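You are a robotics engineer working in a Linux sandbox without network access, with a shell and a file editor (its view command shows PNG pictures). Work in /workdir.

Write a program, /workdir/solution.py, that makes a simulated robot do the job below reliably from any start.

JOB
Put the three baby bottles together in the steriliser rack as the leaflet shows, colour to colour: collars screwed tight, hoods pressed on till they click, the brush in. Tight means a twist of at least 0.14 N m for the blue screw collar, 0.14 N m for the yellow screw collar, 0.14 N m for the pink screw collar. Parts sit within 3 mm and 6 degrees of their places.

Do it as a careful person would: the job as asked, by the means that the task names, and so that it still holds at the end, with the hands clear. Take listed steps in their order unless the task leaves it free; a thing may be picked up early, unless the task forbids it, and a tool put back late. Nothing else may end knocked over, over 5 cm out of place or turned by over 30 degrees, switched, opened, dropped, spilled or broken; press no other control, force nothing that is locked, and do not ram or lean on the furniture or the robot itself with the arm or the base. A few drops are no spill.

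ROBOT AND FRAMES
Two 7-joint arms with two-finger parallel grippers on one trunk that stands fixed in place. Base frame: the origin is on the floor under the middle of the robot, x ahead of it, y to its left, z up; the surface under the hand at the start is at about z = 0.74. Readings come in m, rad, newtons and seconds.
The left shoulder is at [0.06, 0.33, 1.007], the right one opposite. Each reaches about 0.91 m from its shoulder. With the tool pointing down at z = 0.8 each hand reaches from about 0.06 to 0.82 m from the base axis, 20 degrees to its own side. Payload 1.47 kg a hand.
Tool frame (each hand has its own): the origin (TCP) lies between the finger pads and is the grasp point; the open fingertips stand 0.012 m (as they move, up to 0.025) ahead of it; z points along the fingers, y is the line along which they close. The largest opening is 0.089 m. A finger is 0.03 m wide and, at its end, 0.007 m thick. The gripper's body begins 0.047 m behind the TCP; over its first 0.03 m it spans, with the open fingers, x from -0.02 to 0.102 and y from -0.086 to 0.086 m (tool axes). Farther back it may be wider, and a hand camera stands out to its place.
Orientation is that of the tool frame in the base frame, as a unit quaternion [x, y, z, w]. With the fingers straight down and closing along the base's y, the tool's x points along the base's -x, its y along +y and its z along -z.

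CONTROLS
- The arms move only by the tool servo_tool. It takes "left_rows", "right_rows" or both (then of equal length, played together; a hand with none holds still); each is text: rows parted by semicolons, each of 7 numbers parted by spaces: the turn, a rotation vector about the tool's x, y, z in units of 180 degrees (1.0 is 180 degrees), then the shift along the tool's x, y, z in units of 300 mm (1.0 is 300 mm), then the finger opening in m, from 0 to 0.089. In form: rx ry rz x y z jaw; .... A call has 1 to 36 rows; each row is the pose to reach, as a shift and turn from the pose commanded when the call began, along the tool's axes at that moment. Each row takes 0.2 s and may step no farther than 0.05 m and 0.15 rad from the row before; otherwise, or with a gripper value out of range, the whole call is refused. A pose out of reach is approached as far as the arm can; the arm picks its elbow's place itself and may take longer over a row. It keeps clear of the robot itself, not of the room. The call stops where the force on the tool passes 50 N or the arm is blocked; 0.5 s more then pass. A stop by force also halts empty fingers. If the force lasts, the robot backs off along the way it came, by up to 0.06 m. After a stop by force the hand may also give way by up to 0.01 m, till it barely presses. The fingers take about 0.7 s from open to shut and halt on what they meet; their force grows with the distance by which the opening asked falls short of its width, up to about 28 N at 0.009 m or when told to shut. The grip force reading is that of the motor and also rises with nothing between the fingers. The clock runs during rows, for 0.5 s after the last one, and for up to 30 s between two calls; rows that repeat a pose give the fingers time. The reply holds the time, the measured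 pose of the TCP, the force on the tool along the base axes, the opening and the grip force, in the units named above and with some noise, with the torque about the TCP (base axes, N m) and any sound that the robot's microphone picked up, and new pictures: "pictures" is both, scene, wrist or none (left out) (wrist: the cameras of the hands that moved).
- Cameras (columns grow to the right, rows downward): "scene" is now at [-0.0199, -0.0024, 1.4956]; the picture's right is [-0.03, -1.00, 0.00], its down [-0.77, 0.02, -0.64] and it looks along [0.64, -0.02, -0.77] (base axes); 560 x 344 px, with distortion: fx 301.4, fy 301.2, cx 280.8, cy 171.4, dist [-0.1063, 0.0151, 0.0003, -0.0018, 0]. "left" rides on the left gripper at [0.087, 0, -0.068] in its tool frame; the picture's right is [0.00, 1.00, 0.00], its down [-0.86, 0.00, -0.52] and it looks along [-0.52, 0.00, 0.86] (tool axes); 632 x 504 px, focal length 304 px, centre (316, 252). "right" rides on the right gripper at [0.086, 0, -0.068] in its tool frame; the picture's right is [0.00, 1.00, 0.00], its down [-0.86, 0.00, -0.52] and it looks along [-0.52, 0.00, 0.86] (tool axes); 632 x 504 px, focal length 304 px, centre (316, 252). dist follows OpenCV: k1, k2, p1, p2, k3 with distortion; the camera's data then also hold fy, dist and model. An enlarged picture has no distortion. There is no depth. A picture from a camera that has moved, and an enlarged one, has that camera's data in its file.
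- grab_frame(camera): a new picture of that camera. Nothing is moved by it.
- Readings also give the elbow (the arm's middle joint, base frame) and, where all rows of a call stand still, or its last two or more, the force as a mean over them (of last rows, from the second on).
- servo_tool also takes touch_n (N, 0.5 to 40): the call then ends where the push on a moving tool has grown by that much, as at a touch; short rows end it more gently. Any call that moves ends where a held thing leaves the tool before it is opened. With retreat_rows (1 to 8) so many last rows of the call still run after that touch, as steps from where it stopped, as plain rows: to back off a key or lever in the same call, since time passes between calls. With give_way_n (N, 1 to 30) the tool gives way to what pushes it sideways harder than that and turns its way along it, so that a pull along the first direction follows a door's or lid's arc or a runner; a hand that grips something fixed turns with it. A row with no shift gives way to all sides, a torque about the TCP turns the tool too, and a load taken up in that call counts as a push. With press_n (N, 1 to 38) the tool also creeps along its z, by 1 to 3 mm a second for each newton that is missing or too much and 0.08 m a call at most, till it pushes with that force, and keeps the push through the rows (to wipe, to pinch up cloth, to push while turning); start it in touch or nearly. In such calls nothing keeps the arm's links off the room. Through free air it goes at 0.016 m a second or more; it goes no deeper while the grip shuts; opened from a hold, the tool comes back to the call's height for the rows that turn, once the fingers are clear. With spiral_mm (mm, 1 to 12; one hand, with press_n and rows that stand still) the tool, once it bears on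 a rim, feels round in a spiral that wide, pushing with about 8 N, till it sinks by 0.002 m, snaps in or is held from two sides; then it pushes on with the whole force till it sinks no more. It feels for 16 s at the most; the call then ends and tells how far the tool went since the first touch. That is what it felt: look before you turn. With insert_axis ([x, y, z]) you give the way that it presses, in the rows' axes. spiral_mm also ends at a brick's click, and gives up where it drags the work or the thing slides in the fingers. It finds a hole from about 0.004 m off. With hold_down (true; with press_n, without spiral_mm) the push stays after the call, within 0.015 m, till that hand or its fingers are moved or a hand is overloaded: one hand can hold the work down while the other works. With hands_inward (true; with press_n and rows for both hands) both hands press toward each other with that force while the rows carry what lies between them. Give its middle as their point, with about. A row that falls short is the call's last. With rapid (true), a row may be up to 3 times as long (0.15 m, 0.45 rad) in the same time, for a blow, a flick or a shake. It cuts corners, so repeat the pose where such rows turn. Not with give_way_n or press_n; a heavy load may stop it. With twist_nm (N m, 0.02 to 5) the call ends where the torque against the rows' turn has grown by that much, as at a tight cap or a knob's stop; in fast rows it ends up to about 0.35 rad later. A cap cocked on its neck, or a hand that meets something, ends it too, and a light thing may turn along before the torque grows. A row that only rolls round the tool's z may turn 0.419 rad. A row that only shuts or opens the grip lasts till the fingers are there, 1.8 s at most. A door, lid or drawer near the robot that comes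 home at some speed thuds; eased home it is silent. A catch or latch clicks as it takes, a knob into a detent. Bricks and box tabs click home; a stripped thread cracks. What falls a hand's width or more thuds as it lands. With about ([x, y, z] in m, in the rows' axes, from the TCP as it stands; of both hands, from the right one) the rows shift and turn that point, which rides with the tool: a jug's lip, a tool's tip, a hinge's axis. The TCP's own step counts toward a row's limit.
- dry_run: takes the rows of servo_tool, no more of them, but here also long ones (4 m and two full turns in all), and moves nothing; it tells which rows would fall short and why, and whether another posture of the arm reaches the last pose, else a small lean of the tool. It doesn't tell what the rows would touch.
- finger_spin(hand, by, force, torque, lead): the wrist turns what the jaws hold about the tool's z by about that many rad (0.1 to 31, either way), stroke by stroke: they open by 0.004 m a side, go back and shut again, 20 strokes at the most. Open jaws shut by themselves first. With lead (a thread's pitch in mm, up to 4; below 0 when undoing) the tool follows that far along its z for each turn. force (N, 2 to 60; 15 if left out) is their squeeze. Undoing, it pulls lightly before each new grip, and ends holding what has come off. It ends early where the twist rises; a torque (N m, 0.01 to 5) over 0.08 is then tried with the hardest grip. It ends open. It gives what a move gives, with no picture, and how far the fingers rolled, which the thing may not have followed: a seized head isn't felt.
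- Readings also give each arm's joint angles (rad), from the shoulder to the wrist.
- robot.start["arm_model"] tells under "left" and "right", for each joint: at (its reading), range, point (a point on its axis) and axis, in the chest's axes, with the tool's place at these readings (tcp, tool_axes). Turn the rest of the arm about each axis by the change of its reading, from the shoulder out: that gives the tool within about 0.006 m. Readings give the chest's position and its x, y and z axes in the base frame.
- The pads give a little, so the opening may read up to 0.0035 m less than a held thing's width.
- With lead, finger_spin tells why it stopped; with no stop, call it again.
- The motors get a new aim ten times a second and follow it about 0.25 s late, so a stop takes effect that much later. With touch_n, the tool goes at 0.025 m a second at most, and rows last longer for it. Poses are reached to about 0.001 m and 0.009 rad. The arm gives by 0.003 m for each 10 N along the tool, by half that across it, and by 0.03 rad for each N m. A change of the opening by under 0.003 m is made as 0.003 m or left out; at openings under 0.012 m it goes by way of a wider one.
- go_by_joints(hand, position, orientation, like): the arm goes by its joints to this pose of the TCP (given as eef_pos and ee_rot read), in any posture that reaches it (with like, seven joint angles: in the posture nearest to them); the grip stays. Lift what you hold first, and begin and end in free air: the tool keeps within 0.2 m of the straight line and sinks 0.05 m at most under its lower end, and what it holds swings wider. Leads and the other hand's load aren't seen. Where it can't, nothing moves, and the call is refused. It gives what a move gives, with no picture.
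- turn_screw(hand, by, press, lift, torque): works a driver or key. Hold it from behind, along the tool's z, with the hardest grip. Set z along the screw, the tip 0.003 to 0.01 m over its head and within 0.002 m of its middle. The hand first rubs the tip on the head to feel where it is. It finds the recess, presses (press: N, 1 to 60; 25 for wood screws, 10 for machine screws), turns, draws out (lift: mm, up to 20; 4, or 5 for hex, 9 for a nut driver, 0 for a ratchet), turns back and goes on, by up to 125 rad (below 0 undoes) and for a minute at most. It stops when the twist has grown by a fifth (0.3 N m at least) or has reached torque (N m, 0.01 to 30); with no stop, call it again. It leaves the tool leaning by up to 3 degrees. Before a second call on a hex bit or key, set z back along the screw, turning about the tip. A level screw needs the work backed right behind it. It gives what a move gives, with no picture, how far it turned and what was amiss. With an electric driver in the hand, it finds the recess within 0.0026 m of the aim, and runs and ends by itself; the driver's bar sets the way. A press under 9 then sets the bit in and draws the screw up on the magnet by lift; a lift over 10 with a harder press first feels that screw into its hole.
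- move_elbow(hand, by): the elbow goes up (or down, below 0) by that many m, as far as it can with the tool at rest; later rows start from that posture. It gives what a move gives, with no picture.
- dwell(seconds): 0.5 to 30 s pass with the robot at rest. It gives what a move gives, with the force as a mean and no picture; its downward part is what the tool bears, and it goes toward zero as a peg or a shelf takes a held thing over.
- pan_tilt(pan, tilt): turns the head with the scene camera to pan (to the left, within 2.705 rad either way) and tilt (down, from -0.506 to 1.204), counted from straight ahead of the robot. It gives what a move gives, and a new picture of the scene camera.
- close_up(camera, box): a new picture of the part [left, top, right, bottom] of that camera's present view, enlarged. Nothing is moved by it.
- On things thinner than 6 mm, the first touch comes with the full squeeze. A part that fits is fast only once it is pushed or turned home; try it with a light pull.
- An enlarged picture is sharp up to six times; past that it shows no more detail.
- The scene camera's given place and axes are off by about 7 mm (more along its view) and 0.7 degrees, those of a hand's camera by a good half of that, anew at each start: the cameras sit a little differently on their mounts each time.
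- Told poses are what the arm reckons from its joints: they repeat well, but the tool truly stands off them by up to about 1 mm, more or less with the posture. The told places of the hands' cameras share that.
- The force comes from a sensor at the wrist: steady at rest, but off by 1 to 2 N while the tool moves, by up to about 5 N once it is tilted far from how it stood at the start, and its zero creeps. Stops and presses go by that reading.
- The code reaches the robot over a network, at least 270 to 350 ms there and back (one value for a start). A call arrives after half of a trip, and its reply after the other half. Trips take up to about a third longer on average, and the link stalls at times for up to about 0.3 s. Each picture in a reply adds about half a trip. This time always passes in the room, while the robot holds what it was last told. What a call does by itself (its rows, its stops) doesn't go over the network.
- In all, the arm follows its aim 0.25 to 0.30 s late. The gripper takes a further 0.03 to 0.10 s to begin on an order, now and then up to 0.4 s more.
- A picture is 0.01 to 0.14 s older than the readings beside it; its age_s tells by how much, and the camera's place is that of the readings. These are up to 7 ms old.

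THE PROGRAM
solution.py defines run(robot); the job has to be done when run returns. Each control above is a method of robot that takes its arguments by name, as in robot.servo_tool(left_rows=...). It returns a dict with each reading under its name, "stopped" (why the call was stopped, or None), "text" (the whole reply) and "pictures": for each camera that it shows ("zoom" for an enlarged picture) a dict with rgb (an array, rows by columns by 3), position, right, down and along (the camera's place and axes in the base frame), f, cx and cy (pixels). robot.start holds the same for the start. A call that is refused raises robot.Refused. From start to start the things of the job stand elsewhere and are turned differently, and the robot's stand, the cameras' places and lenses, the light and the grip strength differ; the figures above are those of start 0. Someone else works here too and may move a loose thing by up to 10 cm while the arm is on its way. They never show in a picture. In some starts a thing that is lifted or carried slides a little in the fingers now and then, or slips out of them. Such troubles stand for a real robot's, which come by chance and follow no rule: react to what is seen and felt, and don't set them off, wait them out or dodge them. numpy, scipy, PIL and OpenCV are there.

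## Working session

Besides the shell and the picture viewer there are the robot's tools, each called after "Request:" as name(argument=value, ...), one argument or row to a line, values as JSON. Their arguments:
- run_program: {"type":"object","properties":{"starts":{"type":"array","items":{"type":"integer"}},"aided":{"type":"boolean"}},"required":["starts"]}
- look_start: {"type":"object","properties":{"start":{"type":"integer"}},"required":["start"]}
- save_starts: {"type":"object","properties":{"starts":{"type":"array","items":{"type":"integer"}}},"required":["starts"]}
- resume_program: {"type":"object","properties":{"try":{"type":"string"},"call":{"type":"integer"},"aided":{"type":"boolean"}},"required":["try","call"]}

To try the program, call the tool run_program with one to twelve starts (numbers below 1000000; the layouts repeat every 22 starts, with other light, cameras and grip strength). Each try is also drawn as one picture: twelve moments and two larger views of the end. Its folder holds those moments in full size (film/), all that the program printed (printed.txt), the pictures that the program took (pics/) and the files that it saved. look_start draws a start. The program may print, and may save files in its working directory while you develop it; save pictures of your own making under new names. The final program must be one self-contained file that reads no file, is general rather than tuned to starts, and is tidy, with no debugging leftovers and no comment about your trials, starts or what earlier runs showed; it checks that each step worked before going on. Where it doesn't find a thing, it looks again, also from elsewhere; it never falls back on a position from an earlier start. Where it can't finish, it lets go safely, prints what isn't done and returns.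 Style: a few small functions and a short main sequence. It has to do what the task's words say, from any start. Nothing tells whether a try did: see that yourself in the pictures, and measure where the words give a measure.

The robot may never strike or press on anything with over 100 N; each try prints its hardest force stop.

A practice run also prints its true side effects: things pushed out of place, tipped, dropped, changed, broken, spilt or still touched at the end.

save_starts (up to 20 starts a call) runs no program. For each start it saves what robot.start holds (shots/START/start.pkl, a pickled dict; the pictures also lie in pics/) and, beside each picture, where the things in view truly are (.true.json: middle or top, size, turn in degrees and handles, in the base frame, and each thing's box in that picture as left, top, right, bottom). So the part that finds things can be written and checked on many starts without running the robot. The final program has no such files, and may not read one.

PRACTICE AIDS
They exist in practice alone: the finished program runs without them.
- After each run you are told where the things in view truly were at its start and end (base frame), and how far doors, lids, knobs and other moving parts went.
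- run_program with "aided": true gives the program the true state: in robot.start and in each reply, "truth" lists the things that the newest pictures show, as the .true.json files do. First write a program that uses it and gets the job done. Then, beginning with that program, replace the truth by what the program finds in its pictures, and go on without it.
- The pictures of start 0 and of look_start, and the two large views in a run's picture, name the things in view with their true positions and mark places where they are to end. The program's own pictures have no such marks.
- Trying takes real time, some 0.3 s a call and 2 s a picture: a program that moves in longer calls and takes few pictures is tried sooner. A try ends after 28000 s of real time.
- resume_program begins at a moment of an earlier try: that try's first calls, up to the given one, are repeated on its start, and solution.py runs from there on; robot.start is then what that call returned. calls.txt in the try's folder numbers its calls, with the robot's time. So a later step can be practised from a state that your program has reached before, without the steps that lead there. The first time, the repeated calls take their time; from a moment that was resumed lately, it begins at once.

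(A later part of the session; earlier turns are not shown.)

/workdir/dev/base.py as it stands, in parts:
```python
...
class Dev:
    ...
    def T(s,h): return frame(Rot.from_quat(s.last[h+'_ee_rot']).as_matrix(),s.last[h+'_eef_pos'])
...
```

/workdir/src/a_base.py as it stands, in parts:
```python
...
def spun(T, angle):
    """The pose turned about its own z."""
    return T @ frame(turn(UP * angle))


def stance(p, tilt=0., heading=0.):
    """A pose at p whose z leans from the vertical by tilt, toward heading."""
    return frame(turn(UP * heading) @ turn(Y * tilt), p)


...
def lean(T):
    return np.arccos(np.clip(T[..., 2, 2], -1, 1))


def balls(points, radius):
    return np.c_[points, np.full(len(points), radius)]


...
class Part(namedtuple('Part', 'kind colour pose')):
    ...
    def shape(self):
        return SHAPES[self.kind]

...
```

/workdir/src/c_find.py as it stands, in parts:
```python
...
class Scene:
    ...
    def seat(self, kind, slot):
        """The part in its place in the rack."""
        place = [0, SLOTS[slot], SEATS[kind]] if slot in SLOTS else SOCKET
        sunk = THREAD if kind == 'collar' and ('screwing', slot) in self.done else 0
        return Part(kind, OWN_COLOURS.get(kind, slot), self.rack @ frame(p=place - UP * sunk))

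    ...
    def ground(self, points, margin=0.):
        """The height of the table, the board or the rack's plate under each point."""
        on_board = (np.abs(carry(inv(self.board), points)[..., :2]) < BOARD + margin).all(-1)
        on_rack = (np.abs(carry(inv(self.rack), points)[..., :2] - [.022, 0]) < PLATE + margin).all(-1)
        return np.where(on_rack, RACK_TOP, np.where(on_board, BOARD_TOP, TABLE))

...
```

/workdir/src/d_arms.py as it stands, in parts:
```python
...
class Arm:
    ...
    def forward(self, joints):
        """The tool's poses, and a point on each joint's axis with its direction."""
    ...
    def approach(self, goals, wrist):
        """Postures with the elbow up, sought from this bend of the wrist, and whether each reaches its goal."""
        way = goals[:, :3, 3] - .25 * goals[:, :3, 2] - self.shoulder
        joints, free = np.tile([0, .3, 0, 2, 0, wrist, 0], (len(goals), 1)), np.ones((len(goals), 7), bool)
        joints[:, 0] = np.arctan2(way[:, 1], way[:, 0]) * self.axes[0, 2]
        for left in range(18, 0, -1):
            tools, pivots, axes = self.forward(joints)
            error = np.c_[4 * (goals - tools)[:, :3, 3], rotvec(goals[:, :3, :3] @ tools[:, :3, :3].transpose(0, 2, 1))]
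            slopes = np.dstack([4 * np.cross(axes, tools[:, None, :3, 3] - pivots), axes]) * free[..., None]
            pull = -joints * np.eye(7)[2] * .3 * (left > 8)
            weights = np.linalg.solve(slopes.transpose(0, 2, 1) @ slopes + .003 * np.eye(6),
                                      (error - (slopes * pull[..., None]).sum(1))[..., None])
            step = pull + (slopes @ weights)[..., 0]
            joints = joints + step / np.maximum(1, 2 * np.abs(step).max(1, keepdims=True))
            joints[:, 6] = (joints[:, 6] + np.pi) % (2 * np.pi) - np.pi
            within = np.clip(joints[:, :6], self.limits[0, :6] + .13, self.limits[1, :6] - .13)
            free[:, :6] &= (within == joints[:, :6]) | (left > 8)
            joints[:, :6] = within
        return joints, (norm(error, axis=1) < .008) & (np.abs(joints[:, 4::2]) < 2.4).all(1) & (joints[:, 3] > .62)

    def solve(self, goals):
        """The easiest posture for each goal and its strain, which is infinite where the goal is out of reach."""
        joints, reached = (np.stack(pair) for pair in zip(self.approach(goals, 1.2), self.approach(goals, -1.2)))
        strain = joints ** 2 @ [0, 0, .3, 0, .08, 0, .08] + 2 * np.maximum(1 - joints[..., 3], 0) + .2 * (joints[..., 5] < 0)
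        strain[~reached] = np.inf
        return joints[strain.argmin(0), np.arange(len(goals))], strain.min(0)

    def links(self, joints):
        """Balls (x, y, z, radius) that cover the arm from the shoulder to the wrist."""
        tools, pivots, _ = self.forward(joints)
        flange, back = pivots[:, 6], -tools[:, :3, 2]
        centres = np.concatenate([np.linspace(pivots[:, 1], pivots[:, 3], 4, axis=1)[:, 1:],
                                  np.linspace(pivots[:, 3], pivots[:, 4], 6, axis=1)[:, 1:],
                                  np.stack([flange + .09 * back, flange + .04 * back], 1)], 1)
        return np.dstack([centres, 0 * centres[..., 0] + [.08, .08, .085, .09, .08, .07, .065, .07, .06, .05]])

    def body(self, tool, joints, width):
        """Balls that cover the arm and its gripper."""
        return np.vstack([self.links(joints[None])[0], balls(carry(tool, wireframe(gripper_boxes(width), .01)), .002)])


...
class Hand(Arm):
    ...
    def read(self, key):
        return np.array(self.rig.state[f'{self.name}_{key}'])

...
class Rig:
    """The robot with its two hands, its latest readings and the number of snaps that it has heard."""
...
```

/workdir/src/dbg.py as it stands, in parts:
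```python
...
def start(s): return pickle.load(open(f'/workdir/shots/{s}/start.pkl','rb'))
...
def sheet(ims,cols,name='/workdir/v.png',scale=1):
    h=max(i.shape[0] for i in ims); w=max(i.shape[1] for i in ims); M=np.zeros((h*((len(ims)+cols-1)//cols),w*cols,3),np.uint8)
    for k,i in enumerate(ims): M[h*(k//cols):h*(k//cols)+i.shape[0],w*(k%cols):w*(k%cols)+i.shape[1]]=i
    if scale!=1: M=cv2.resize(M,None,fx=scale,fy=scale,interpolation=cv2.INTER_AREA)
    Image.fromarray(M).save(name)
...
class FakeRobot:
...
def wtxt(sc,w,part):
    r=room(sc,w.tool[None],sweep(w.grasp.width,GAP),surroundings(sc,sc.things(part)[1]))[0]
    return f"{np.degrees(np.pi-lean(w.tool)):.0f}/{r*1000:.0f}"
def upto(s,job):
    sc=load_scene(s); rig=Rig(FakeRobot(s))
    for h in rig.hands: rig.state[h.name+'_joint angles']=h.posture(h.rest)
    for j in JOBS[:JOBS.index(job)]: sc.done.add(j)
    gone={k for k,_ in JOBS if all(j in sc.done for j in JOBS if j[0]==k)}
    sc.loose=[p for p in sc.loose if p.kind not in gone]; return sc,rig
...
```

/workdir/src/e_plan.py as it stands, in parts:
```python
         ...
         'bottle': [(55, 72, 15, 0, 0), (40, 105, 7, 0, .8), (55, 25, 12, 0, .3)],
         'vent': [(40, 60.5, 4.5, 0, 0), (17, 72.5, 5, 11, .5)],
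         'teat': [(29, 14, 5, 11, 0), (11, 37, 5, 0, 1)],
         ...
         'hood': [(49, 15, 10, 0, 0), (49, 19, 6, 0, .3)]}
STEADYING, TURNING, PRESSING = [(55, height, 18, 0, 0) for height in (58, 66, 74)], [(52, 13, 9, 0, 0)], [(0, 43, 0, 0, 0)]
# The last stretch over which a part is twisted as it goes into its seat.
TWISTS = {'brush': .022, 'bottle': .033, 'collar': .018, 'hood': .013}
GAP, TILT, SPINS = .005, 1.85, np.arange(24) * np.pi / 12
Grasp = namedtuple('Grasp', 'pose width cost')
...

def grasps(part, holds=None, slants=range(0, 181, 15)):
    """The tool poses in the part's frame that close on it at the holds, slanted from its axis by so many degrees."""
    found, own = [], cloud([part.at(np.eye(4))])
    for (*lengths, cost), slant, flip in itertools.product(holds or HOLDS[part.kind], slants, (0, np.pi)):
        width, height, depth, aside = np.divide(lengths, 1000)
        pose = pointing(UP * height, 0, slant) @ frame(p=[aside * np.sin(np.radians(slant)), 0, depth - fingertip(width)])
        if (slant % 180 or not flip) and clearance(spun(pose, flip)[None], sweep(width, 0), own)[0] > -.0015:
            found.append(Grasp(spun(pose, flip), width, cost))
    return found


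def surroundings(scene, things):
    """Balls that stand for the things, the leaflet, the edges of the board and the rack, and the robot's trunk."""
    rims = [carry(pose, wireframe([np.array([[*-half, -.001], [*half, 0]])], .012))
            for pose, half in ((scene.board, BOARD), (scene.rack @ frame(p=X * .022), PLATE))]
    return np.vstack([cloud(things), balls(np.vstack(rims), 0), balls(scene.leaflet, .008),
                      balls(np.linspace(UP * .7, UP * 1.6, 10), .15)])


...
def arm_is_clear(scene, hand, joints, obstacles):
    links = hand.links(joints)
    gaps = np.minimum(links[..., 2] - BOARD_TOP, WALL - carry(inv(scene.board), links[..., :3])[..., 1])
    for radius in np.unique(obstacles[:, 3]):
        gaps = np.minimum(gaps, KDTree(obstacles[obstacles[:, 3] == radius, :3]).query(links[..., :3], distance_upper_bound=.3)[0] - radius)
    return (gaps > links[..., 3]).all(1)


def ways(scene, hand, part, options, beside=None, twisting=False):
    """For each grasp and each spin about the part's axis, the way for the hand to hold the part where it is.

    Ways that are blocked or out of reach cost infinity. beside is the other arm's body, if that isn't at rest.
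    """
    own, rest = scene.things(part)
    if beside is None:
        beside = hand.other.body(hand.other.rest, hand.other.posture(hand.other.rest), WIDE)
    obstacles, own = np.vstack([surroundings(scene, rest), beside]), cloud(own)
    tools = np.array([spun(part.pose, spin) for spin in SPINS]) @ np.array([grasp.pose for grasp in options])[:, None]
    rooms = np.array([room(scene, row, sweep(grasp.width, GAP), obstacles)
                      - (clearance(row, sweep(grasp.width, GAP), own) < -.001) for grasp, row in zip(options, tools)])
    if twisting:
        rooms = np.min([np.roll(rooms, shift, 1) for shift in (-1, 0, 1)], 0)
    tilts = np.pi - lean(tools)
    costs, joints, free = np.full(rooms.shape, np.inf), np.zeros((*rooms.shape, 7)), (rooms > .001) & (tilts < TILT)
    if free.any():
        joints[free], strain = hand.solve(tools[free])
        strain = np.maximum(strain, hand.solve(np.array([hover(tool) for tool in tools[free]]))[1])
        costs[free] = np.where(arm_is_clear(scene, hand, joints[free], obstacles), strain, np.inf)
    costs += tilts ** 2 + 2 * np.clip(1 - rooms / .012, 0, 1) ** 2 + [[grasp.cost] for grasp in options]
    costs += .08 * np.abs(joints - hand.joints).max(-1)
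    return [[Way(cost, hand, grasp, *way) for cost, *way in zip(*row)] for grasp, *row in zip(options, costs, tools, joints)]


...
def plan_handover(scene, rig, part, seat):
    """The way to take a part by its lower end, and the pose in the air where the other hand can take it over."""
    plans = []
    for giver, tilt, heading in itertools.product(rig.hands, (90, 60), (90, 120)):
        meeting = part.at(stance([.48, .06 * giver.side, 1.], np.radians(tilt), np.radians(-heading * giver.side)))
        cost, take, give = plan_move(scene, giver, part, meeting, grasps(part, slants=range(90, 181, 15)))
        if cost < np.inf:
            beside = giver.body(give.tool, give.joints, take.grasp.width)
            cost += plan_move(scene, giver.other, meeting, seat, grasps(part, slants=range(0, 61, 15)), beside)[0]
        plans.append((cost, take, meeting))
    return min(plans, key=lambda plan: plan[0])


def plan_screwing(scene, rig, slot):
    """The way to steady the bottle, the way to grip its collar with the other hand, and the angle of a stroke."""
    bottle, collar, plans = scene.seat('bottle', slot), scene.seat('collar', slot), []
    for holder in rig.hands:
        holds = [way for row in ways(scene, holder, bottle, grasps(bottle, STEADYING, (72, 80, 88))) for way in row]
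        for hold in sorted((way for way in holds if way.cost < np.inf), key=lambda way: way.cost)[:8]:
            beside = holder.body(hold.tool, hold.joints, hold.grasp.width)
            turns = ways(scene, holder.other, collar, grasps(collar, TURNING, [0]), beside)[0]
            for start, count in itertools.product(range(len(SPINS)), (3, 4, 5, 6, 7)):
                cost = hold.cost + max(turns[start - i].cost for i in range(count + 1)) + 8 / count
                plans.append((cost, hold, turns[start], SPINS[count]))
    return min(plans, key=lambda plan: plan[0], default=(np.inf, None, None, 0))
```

View /workdir/runs/016_start7/film.png

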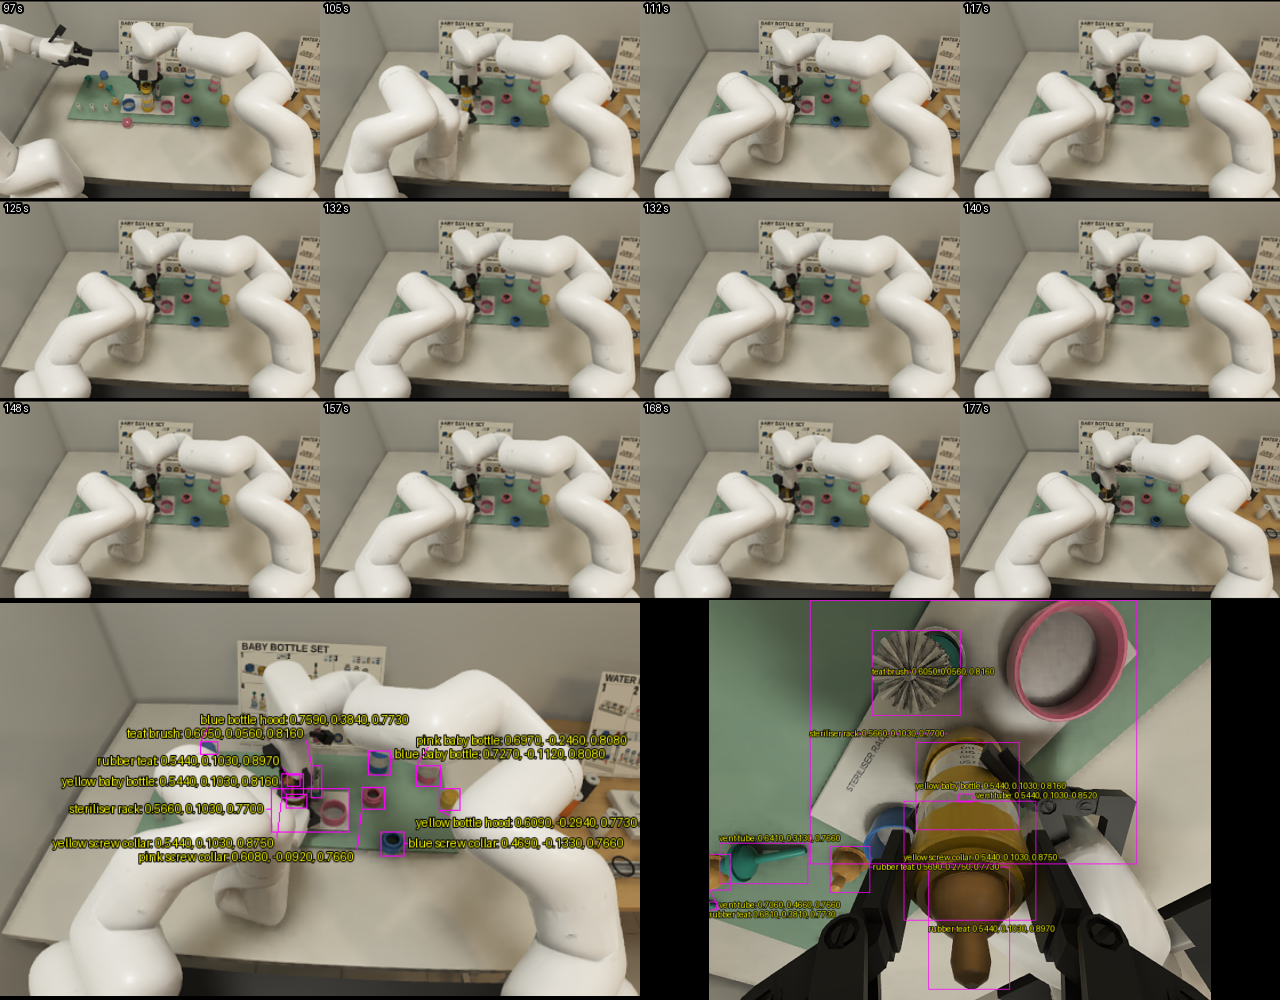

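```bash
cd /workdir; ls runs/016_start7/film runs/016_start7; src/py <<'E'
L=pickle.load(open('runs/016_start7/log.pkl','rb'))
rig=Rig(FakeRobot(7)); h=rig.hands[0]
for p in L[:2]+L[-1:]:
    q=np.array(p['state']['left_joint angles']); T,piv,ax=h.forward(q[None]); print(p['name'],q,T[0,:3,3],p['state']['left_eef_pos'],piv[0,4],ax[0,5])
print(h.solve(T))
st=start(7); P=st['pictures']['scene']; print({k:v for k,v in P.items() if k!='rgb'})
import glob
f=sorted(glob.glob('runs/016_start7/film/*'))[5]; im=np.array(Image.open(f).convert('RGB')); print(im.shape)
k=3; im=cv2.resize(im,None,fx=k*560/im.shape[1],fy=k*560/im.shape[1],interpolation=cv2.INTER_CUBIC)
R=np.array([P['right'],P['down'],P['along']]); K=np.array([[P['f'],0,P['cx']],[0,P['f'],P['cy']],[0,0,1]])
def pr(X_):
    X_=np.array(X_,float).reshape(-1,3); return cv2.projectPoints((X_-P['position'])@R.T,np.zeros(3),np.zeros(3),K,np.array(P.get('dist',[0]*5),float))[0][:,0]*k
for c in h.links(q[None])[0]:
    u=pr(c[:3])[0]; r=c[3]*P['f']*k/((c[:3]-P['position'])@R[2]); cv2.circle(im,tuple(u.astype(int)),int(r),(255,0,0),1); cv2.circle(im,tuple(u.astype(int)),3,(255,0,0),-1)
for s in (-.08,-.04,.04,.08):
    u=pr(piv[0,4]+s*ax[0,5])[0]; cv2.circle(im,tuple(u.astype(int)),4,(0,0,255) if s>0 else (0,160,0),-1)
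Image.fromarray(im[100:,:1200]).save('v.png')
E
```

```text
runs/016_start7:
calls.txt
film
film.png
hl.png
hr.png
log.pkl
pics
printed.txt
sc.png
solution.py

runs/016_start7/film:
00_97s.png
01_105s.png
02_111s.png
03_117s.png
04_125s.png
05_132s.png
06_132s.png
07_140s.png
08_148s.png
09_157s.png
10_168s.png
11_177s.png
sc [ 0.819  0.909 -0.127  2.389  0.56  -1.433  0.171] [0.5389 0.1025 0.8192] [0.5389, 0.103, 0.8193] [0.2863 0.1518 0.7975] [0.1755 0.9706 0.165 ]
hl [ 0.819  0.909 -0.127  2.389  0.56  -1.433  0.171] [0.5389 0.1025 0.8192] [0.5389, 0.103, 0.8193] [0.2863 0.1518 0.7975] [0.1755 0.9706 0.165 ]
hr [ 0.819  0.909 -0.127  2.389  0.56  -1.433  0.171] [0.5389 0.1025 0.8192] [0.5389, 0.103, 0.8193] [0.2863 0.1518 0.7975] [0.1755 0.9706 0.165 ]
(array([[ 0.6863,  0.9057,  0.0032,  2.3761,  0.5343, -1.4814,  0.0721]]), array([0.2233]))
{'position': array([-0.0198,  0.0044,  1.4959]), 'right': array([ 0.0535, -0.9986,  0.    ]), 'down': array([-0.7648, -0.041 , -0.643 ]), 'along': array([ 0.6421,  0.0344, -0.7659]), 'f': 323.3, 'cx': 280.8, 'cy': 171.4, 'fy': 323.1, 'dist': array([-0.1063,  0.0151,  0.0003, -0.0018,  0.    ]), 'model': 'radial', 'age_s': 0.027}
(400, 640, 3)
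```

View /workdir/v.png

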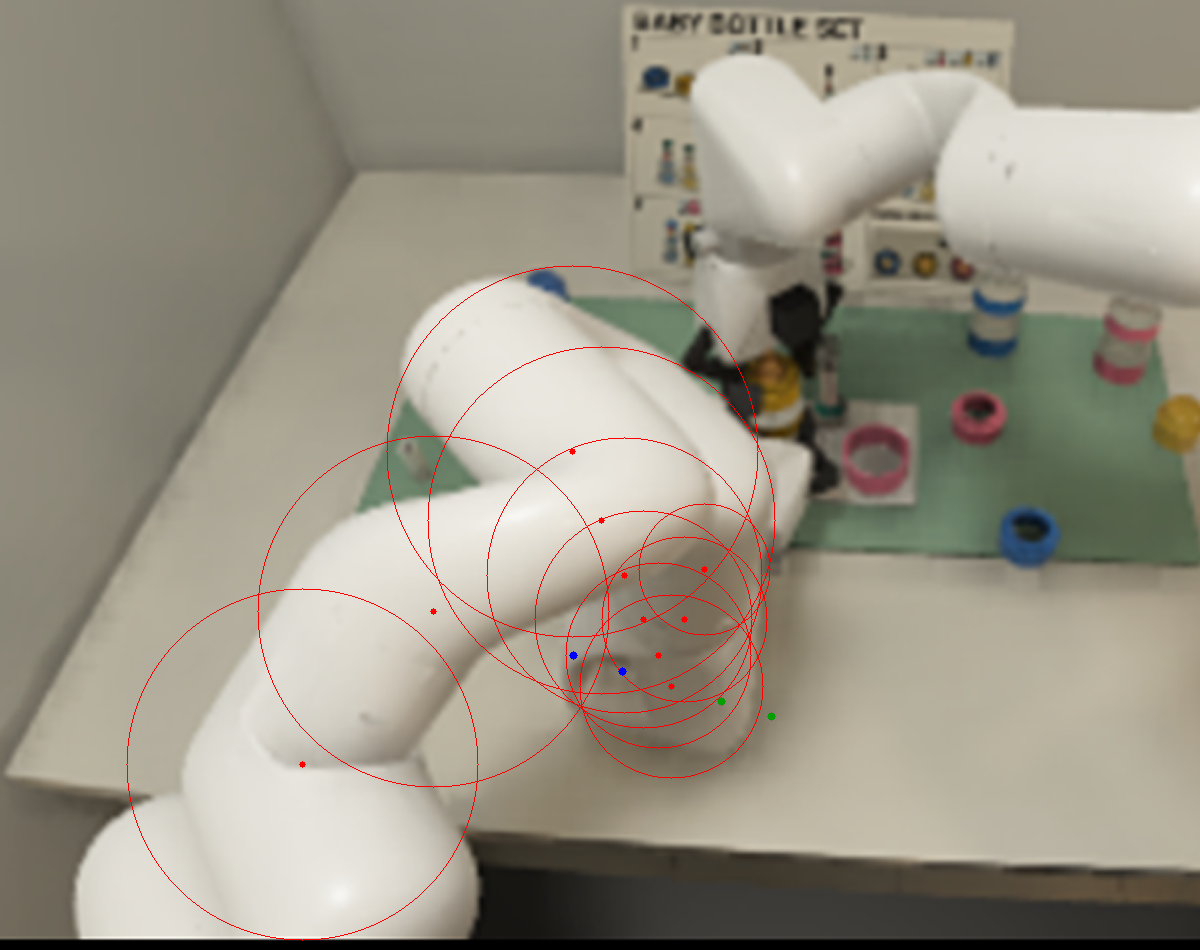

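```bash
cd /workdir; python3 - <<'E'
p='src/d_arms.py'; s=open(p).read()
a=s.index('        tools, pivots, _ = self.forward(joints)\n        flange'); b=s.index('    def body(self')
s=s[:a]+'''        _, pivots, axes = self.forward(joints)
        shoulder, elbow, wrist, flange = (pivots[:, i, None] for i in (1, 3, 5, 6))
        centres = np.hstack([shoulder + (elbow - shoulder) * [[.33], [.67], [1]],
                             elbow + (wrist - elbow) * [[.2], [.4], [.6], [.78]],
                             wrist + axes[:, 5, None] * [[-.02], [.02], [.06]],
                             flange + axes[:, 6, None] * [[.04], [.08], [.115]]])
        return np.dstack([centres, 0 * centres[..., 0] + [.08, .08, .1, .095, .085, .075, .07, .052, .052, .052, .05, .055, .055]])

'''+s[b:]
open(p,'w').write(s)
p='src/e_plan.py'; s=open(p).read()
s=s.replace("gaps = np.minimum(links[..., 2] - BOARD_TOP, WALL","gaps = np.minimum(links[..., 2] - scene.ground(links[..., :3], .04), WALL")
open(p,'w').write(s)
E
src/py <<'E'
ims=[]
for s in (0,3):
    st=start(s); rig=Rig(FakeRobot(s)); P=st['pictures']['scene']; k=2; im=cv2.resize(P['rgb'],None,fx=k,fy=k,interpolation=cv2.INTER_CUBIC)
    R=np.array([P['right'],P['down'],P['along']]); K=np.array([[P['f'],0,P['cx']],[0,P['f'],P['cy']],[0,0,1]])
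    def pr(X_):
        X_=np.array(X_,float).reshape(-1,3); return cv2.projectPoints((X_-P['position'])@R.T,np.zeros(3),np.zeros(3),K,np.array(P.get('dist',[0]*5),float))[0][:,0]*k
    for h in rig.hands:
        for c in h.links(h.joints[None])[0][3:]:
            d=c[:3]-P['position']; a=np.cross(d,UP); a/=norm(a); b=np.cross(d,a); b/=norm(b); t=np.linspace(0,6.283,40)[:,None]
            cv2.polylines(im,[pr(c[:3]+c[3]*(a*np.cos(t)+b*np.sin(t))).astype(np.int32)],True,(255,0,0),1)
    ims.append(im[:520])
sheet(ims,1)
E
```

```text
(no output)
```

View /workdir/v.png

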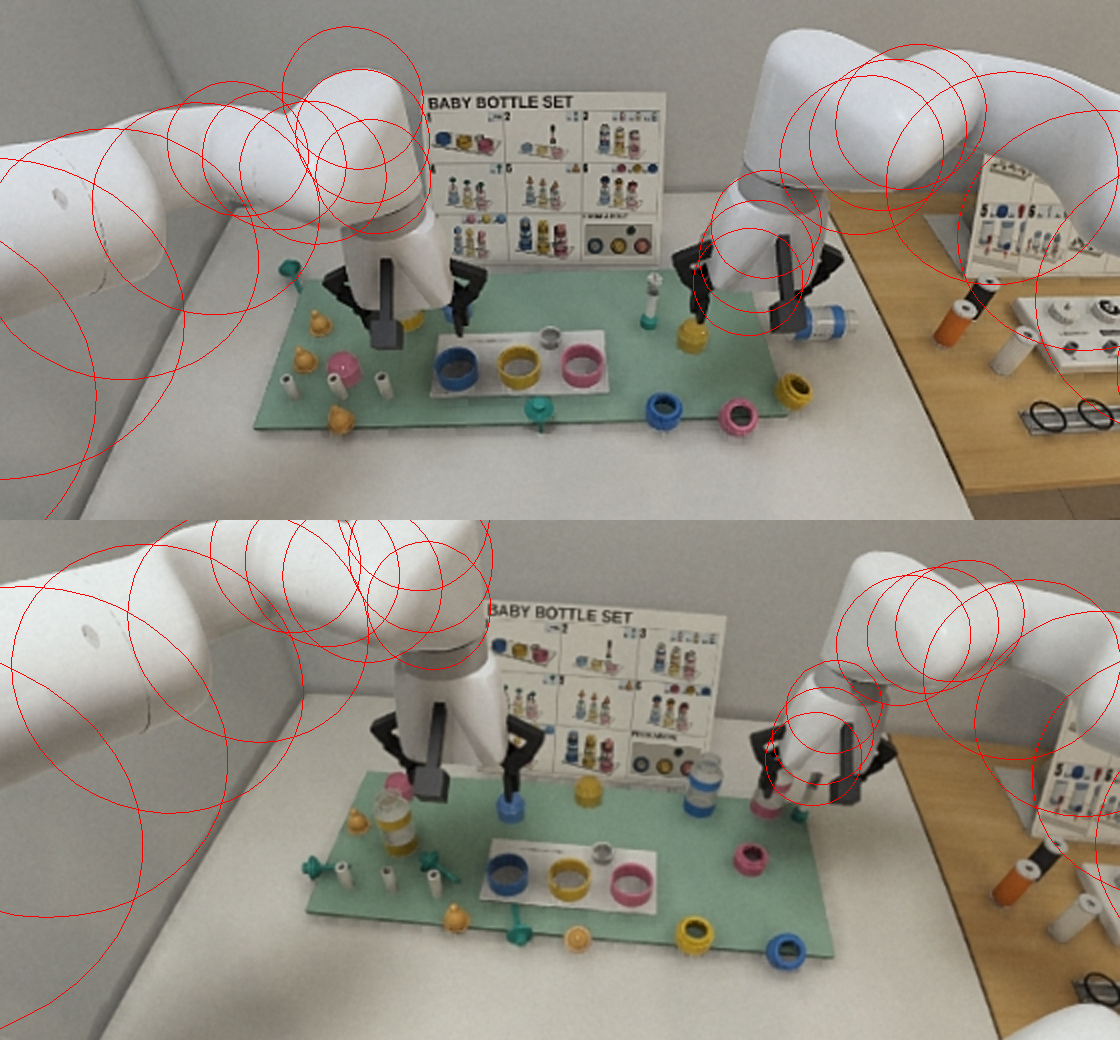

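```bash
cd /workdir; python3 - <<'E'
p='src/d_arms.py'; s=open(p).read()
a=s.index('        _, pivots, axes = self.forward(joints)\n'); b=s.index('    def body(self')
s=s[:a]+'''        tools, pivots, axes = self.forward(joints)
        shoulder, elbow, wrist, flange = (pivots[:, i, None] for i in (1, 3, 5, 6))
        forearm = axes[:, 4, None] * (axes[:, 4, None] * (elbow - wrist)).sum(-1, keepdims=True)
        centres = np.hstack([shoulder + (elbow - shoulder) * [[.33], [.67], [1]], wrist + forearm * [[.8], [.6], [.4], [.2]],
                             wrist + axes[:, 5, None] * [[-.035], [.035]],
                             flange - tools[:, None, :3, 2] * [[.04], [.085], [.13]]])
        return np.dstack([centres, 0 * centres[..., 0] + [.08, .08, .11, .1, .08, .075, .06, .055, .055, .05, .055, .055]])

'''+s[b:]
open(p,'w').write(s)
E
src/py <<'E'
ims=[]
for s in (0,3):
    st=start(s); rig=Rig(FakeRobot(s)); P=st['pictures']['scene']; k=2; im=cv2.resize(P['rgb'],None,fx=k,fy=k,interpolation=cv2.INTER_CUBIC)
    R=np.array([P['right'],P['down'],P['along']]); K=np.array([[P['f'],0,P['cx']],[0,P['f'],P['cy']],[0,0,1]])
    def pr(X_):
        X_=np.array(X_,float).reshape(-1,3); return cv2.projectPoints((X_-P['position'])@R.T,np.zeros(3),np.zeros(3),K,np.array(P.get('dist',[0]*5),float))[0][:,0]*k
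    for h in rig.hands:
        for c in h.links(h.joints[None])[0][3:]:
            d=c[:3]-P['position']; a=np.cross(d,UP); a/=norm(a); b=np.cross(d,a); b/=norm(b); t=np.linspace(0,6.283,40)[:,None]
            cv2.polylines(im,[pr(c[:3]+c[3]*(a*np.cos(t)+b*np.sin(t))).astype(np.int32)],True,(255,0,0),1)
    ims.append(im[:400])
sheet(ims,1)
sc,rig=upto(2,('screwing','yellow'))
for slot in SLOTS:
    b=sc.seat('bottle',slot); print(slot)
    for h in rig.hands: why(sc,h,b,grasps(b,[(55,58,12,0,0),(55,68,12,0,0)],(56,64,72,80)))
E
```

```text
pink
l 55 h62   64 top aaaarrrrrrxxxxxxxxxxxxxx
l 55 h62   64 bot aaa___________________xx
l 55 h61   72 top aaaarrrrrrxxxxxxxxxxxxxx
l 55 h60   80 top aaaarrrrrrxxxxxxxxxxxxxx
l 55 h73   56 top aaaarrrrrrxxxxxxxxxxxxxx
l 55 h73   56 bot aaaarrrrrrxxxxxxxxxxxxxx
l 55 h72   64 top aaaarrrrrrxxxxxxxxxxxxxx
l 55 h72   64 bot aaaarrrrrrxxxxxxxxxxxxxx
l 55 h71   72 top aaaarrrrrrxxxxxxxxxxxxxx
l 55 h71   72 bot aa_____________________x
l 55 h70   80 top aaaarrrrrrxxxxxxxxxxxxxx
r 55 h62   64 top 89999999r9xxxxxxxxxxxxxx
r 55 h62   64 bot 8rr___________________xx
r 55 h61   72 top 9999aa9hrhxxxxxxxxxxxxxx
r 55 h60   80 top aaaaaaahrhxxxxxxxxxxxxxx
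r 55 h73   56 top 9999999997xxxxxxxxxxxxxx
r 55 h73   56 bot 9rrr999997xxxxxxxxxxxxxx
r 55 h72   64 top 99999999r9xxxxxxxxxxxxxx
r 55 h72   64 bot 9rrr999999xxxxxxxxxxxxxx
r 55 h71   72 top 9999aa9hrhxxxxxxxxxxxxxx
r 55 h71   72 bot 6r_____________________x
r 55 h70   80 top 9aa9aaahrhxxxxxxxxxxxxxx
yellow
l 55 h62   64 top axxxxxxxxxxxxxxxxxxxxxxx
l 55 h62   64 bot 8xx___________________xx
l 55 h61   72 top axxxxxxxxxxxxxxxxxxxxxxx
l 55 h60   80 top axxxxxxxxxxxxxxxxxxxxxxx
l 55 h73   56 top axxxxxxxxxxxxxxxxxxxxxxx
l 55 h73   56 bot 9xxxxxxxxxxxxxxxxxxxxxxx
l 55 h72   64 top axxxxxxxxxxxxxxxxxxxxxxx
l 55 h72   64 bot 9xxxxxxxxxxxxxxxxxxxxxxx
l 55 h71   72 top axxxxxxxxxxxxxxxxxxxxxxx
l 55 h71   72 bot ax_____________________x
l 55 h70   80 top axxxxxxxxxxxxxxxxxxxxxxx
r 55 h62   64 top axxxxxxxxxxxxxxxxxxxxxxx
r 55 h62   64 bot 8xx___________________xx
r 55 h61   72 top axxxxxxxxxxxxxxxxxxxxxxx
r 55 h60   80 top axxxxxxxxxxxxxxxxxxxxxxx
r 55 h73   56 top axxxxxxxxxxxxxxxxxxxxxxx
r 55 h73   56 bot 9xxxxxxxxxxxxxxxxxxxxxxx
r 55 h72   64 top axxxxxxxxxxxxxxxxxxxxxxx
r 55 h72   64 bot 9xxxxxxxxxxxxxxxxxxxxxxx
r 55 h71   72 top axxxxxxxxxxxxxxxxxxxxxxx
r 55 h71   72 bot ax_____________________x
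r 55 h70   80 top axxxxxxxxxxxxxxxxxxxxxxx
blue
l 55 h62   64 top 8xxxxxxxxxxxrrhrr9999999
l 55 h62   64 bot 8xx___________________rr
l 55 h61   72 top 9xxxxxxxxxxxrrrhrhaxx999
l 55 h60   80 top axxxxxxxxxxxxrrhrxxxxxaa
l 55 h73   56 top 9xxxxxxxxxxxrrr999999999
l 55 h73   56 bot 9xxxxxxxxxxxrrh9997x19rr
l 55 h72   64 top 9xxxxxxxxxxxrrh9r9999999
l 55 h72   64 bot 9xxxxxxxxxxxxrh9997x1rrr
l 55 h71   72 top 9xxxxxxxxxxxrrrhrhaa5999
l 55 h71   72 bot 6x_____________________r
l 55 h70   80 top 9xxxxxxxxxxxrrrhrhaxx9aa
r 55 h62   64 top axxxxxxxxxxxrrrrrrrrraaa
r 55 h62   64 bot axx___________________aa
r 55 h61   72 top axxxxxxxxxxxrrrrrrrxxaaa
r 55 h60   80 top axxxxxxxxxxxxrrrrxxxxxaa
r 55 h73   56 top axxxxxxxxxxxrrrrrrrrraaa
r 55 h73   56 bot axxxxxxxxxxxrrrrrrrxraaa
r 55 h72   64 top axxxxxxxxxxxrrrrrrrrraaa
r 55 h72   64 bot axxxxxxxxxxxxrrrrrrxraaa
r 55 h71   72 top axxxxxxxxxxxrrrrrrrrraaa
r 55 h71   72 bot ax_____________________a
r 55 h70   80 top axxxxxxxxxxxrrrrrrrxxhaa
```

View /workdir/v.png

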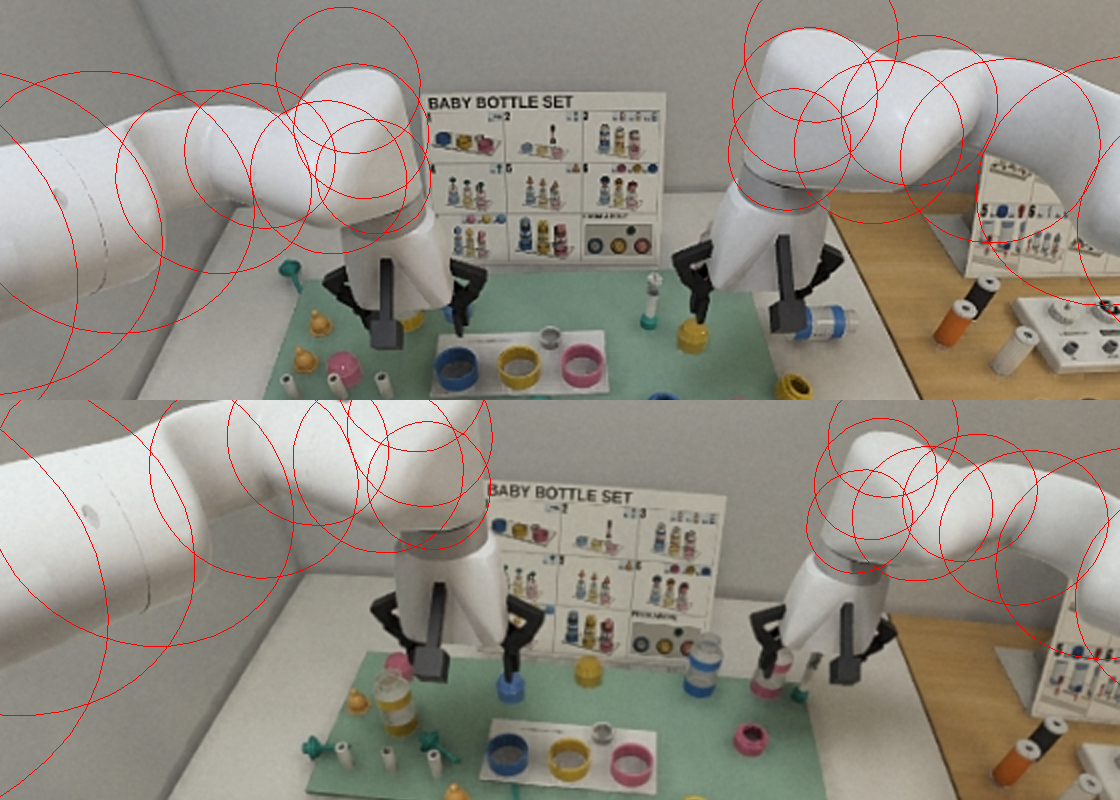

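```bash
cd /workdir; python3 - <<'E'
p='src/d_arms.py'; s=open(p).read()
s=s.replace("[[.04], [.085], [.13]]","[[.04], [.085]]").replace(".055, .055, .05, .055, .055]",".055, .055, .05, .055]")
open(p,'w').write(s)
p='src/e_plan.py'; s=open(p).read()
s=s.replace("balls(np.linspace(UP * .7, UP * 1.6, 10), .15)","balls(np.linspace(UP * .7, UP * 1.6, 15), .06)")
s=s.replace("""'vent': [(40, 60.5, 4.5, 0, 0), (17, 72.5, 5, 11, .5)],""","""'vent': [(40, 60.5, 4.5, 0, 0), (40, 60.5, 4.5, 11, .2), (40, 60.5, 4.5, -11, .2), (17, 72.5, 5, 11, .5)],""")
s=s.replace("[(55, height, 18, 0, 0) for height in (58, 66, 74)]","[(55, height, 12, 0, 0) for height in (58, 68)]")
s=s.replace("slants=range(0, 181, 15)):","slants=SLANTS):")
s=s.replace("GAP, TILT, SPINS = .005, 1.85, np.arange(24) * np.pi / 12","GAP, TILT, SPINS, SLANTS = .005, 1.85, np.arange(24) * np.pi / 12, np.r_[0:181:15, 97]")
s=s.replace("grasps(part, slants=range(90, 181, 15))","grasps(part, slants=SLANTS[SLANTS >= 90])").replace("grasps(part, slants=range(0, 61, 15))","grasps(part, slants=SLANTS[:5])")
s=s.replace("""    tools = np.array([spun(part.pose, spin) for spin in SPINS]) @""","""    pose = part.pose if np.sin(lean(part.pose)) < .1 else stance(part.pose[:3, 3], lean(part.pose), np.arctan2(*part.pose[1::-1, 2]))
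    tools = np.array([spun(pose, spin) for spin in SPINS]) @""")
s=s.replace("""        holds = [way for row in ways(scene, holder, bottle, grasps(bottle, STEADYING, (72, 80, 88))) for way in row]
        for hold in sorted((way for way in holds if way.cost < np.inf), key=lambda way: way.cost)[:8]:
""","""        rows = ways(scene, holder, bottle, grasps(bottle, STEADYING, (56, 64, 72, 80)))
        for hold in (way for row in rows for way in sorted(row, key=lambda way: way.cost)[:2] if way.cost < np.inf):
""")
open(p,'w').write(s)
E
cat > /tmp/t_s.py <<'E'
for s in SS:
    sc,rig=upto(s,('screwing','yellow'))
    for slot in SLOTS:
        t0=time.time(); c,hold,tn,ang=plan_screwing(sc,rig,slot)
        if c==np.inf: print(s,slot,'inf'); continue
        z=hold.tool[:3,2]; g=hold.grasp.pose
        print(s,f'{sc.rack[1,3]:.3f}',slot,f"{c:.1f} {hold.hand.name} {wtxt(sc,hold,sc.seat('bottle',slot))} {'top' if g[2,0]>=0 else 'bot'} z{hold.tool[2,3]:.3f} yaw{np.degrees(np.arctan2(z[1],z[0])):.0f} stroke{np.degrees(ang):.0f}",hold.joints.round(2),tn.joints.round(2),f'{time.time()-t0:.0f}s',flush=True)
E
(echo "SS=[2,0,5]"; cat /tmp/t_s.py) | src/py
```

```text
2 0.004 pink 4.1 left 64/11 bot z0.822 yaw15 stroke60 [ 1.04  0.7  -0.05  1.77 -1.47  1.01 -0.77] [ 0.45  0.3   0.01  1.88 -0.    0.96 -0.32] 7s
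2 0.004 yellow 4.4 right 64/9 bot z0.822 yaw0 stroke105 [ 0.88  0.44 -0.07  2.18 -2.02  0.79 -0.5 ] [ 0.64  0.45 -0.05  1.67  0.03  1.03  1.36] 5s
2 0.004 blue 4.1 right 64/11 bot z0.822 yaw-15 stroke60 [ 1.05  0.71 -0.05  1.75 -1.46  1.02 -0.78] [ 0.47  0.29 -0.02  1.89  0.01  0.96  0.7 ] 6s
0 0.054 pink 4.1 left 64/11 bot z0.822 yaw16 stroke60 [ 0.99  0.6  -0.05  1.93 -1.56  0.98 -0.69] [ 0.53  0.38  0.01  1.76 -0.    1.   -0.26] 6s
0 0.054 yellow 4.4 right 64/9 bot z0.822 yaw1 stroke60 [ 0.94  0.52 -0.07  2.05 -1.91  0.8  -0.58] [ 0.55  0.36 -0.03  1.8   0.01  0.99  1.04] 6s
0 0.054 blue 4.0 right 64/11 bot z0.822 yaw-14 stroke60 [ 1.09  0.82 -0.05  1.56 -1.39  1.05 -0.87] [ 0.38  0.23 -0.02  1.98  0.    0.93  0.63] 6s
5 -0.046 pink 4.0 left 64/11 bot z0.822 yaw15 stroke60 [ 1.09  0.81 -0.05  1.57 -1.39  1.06 -0.86] [ 0.36  0.24  0.01  1.96 -0.    0.94 -0.41] 6s
5 -0.046 yellow 4.4 left 64/9 bot z0.822 yaw0 stroke60 [ 0.94  0.51 -0.07  2.07 -1.91  0.8  -0.57] [ 0.53  0.37 -0.    1.78  0.    0.99  0.01] 5s
5 -0.046 blue 4.1 right 64/11 bot z0.822 yaw-15 stroke60 [ 1.    0.61 -0.05  1.92 -1.56  0.98 -0.7 ] [ 0.55  0.37 -0.03  1.79  0.01  0.99  0.78] 6s
```

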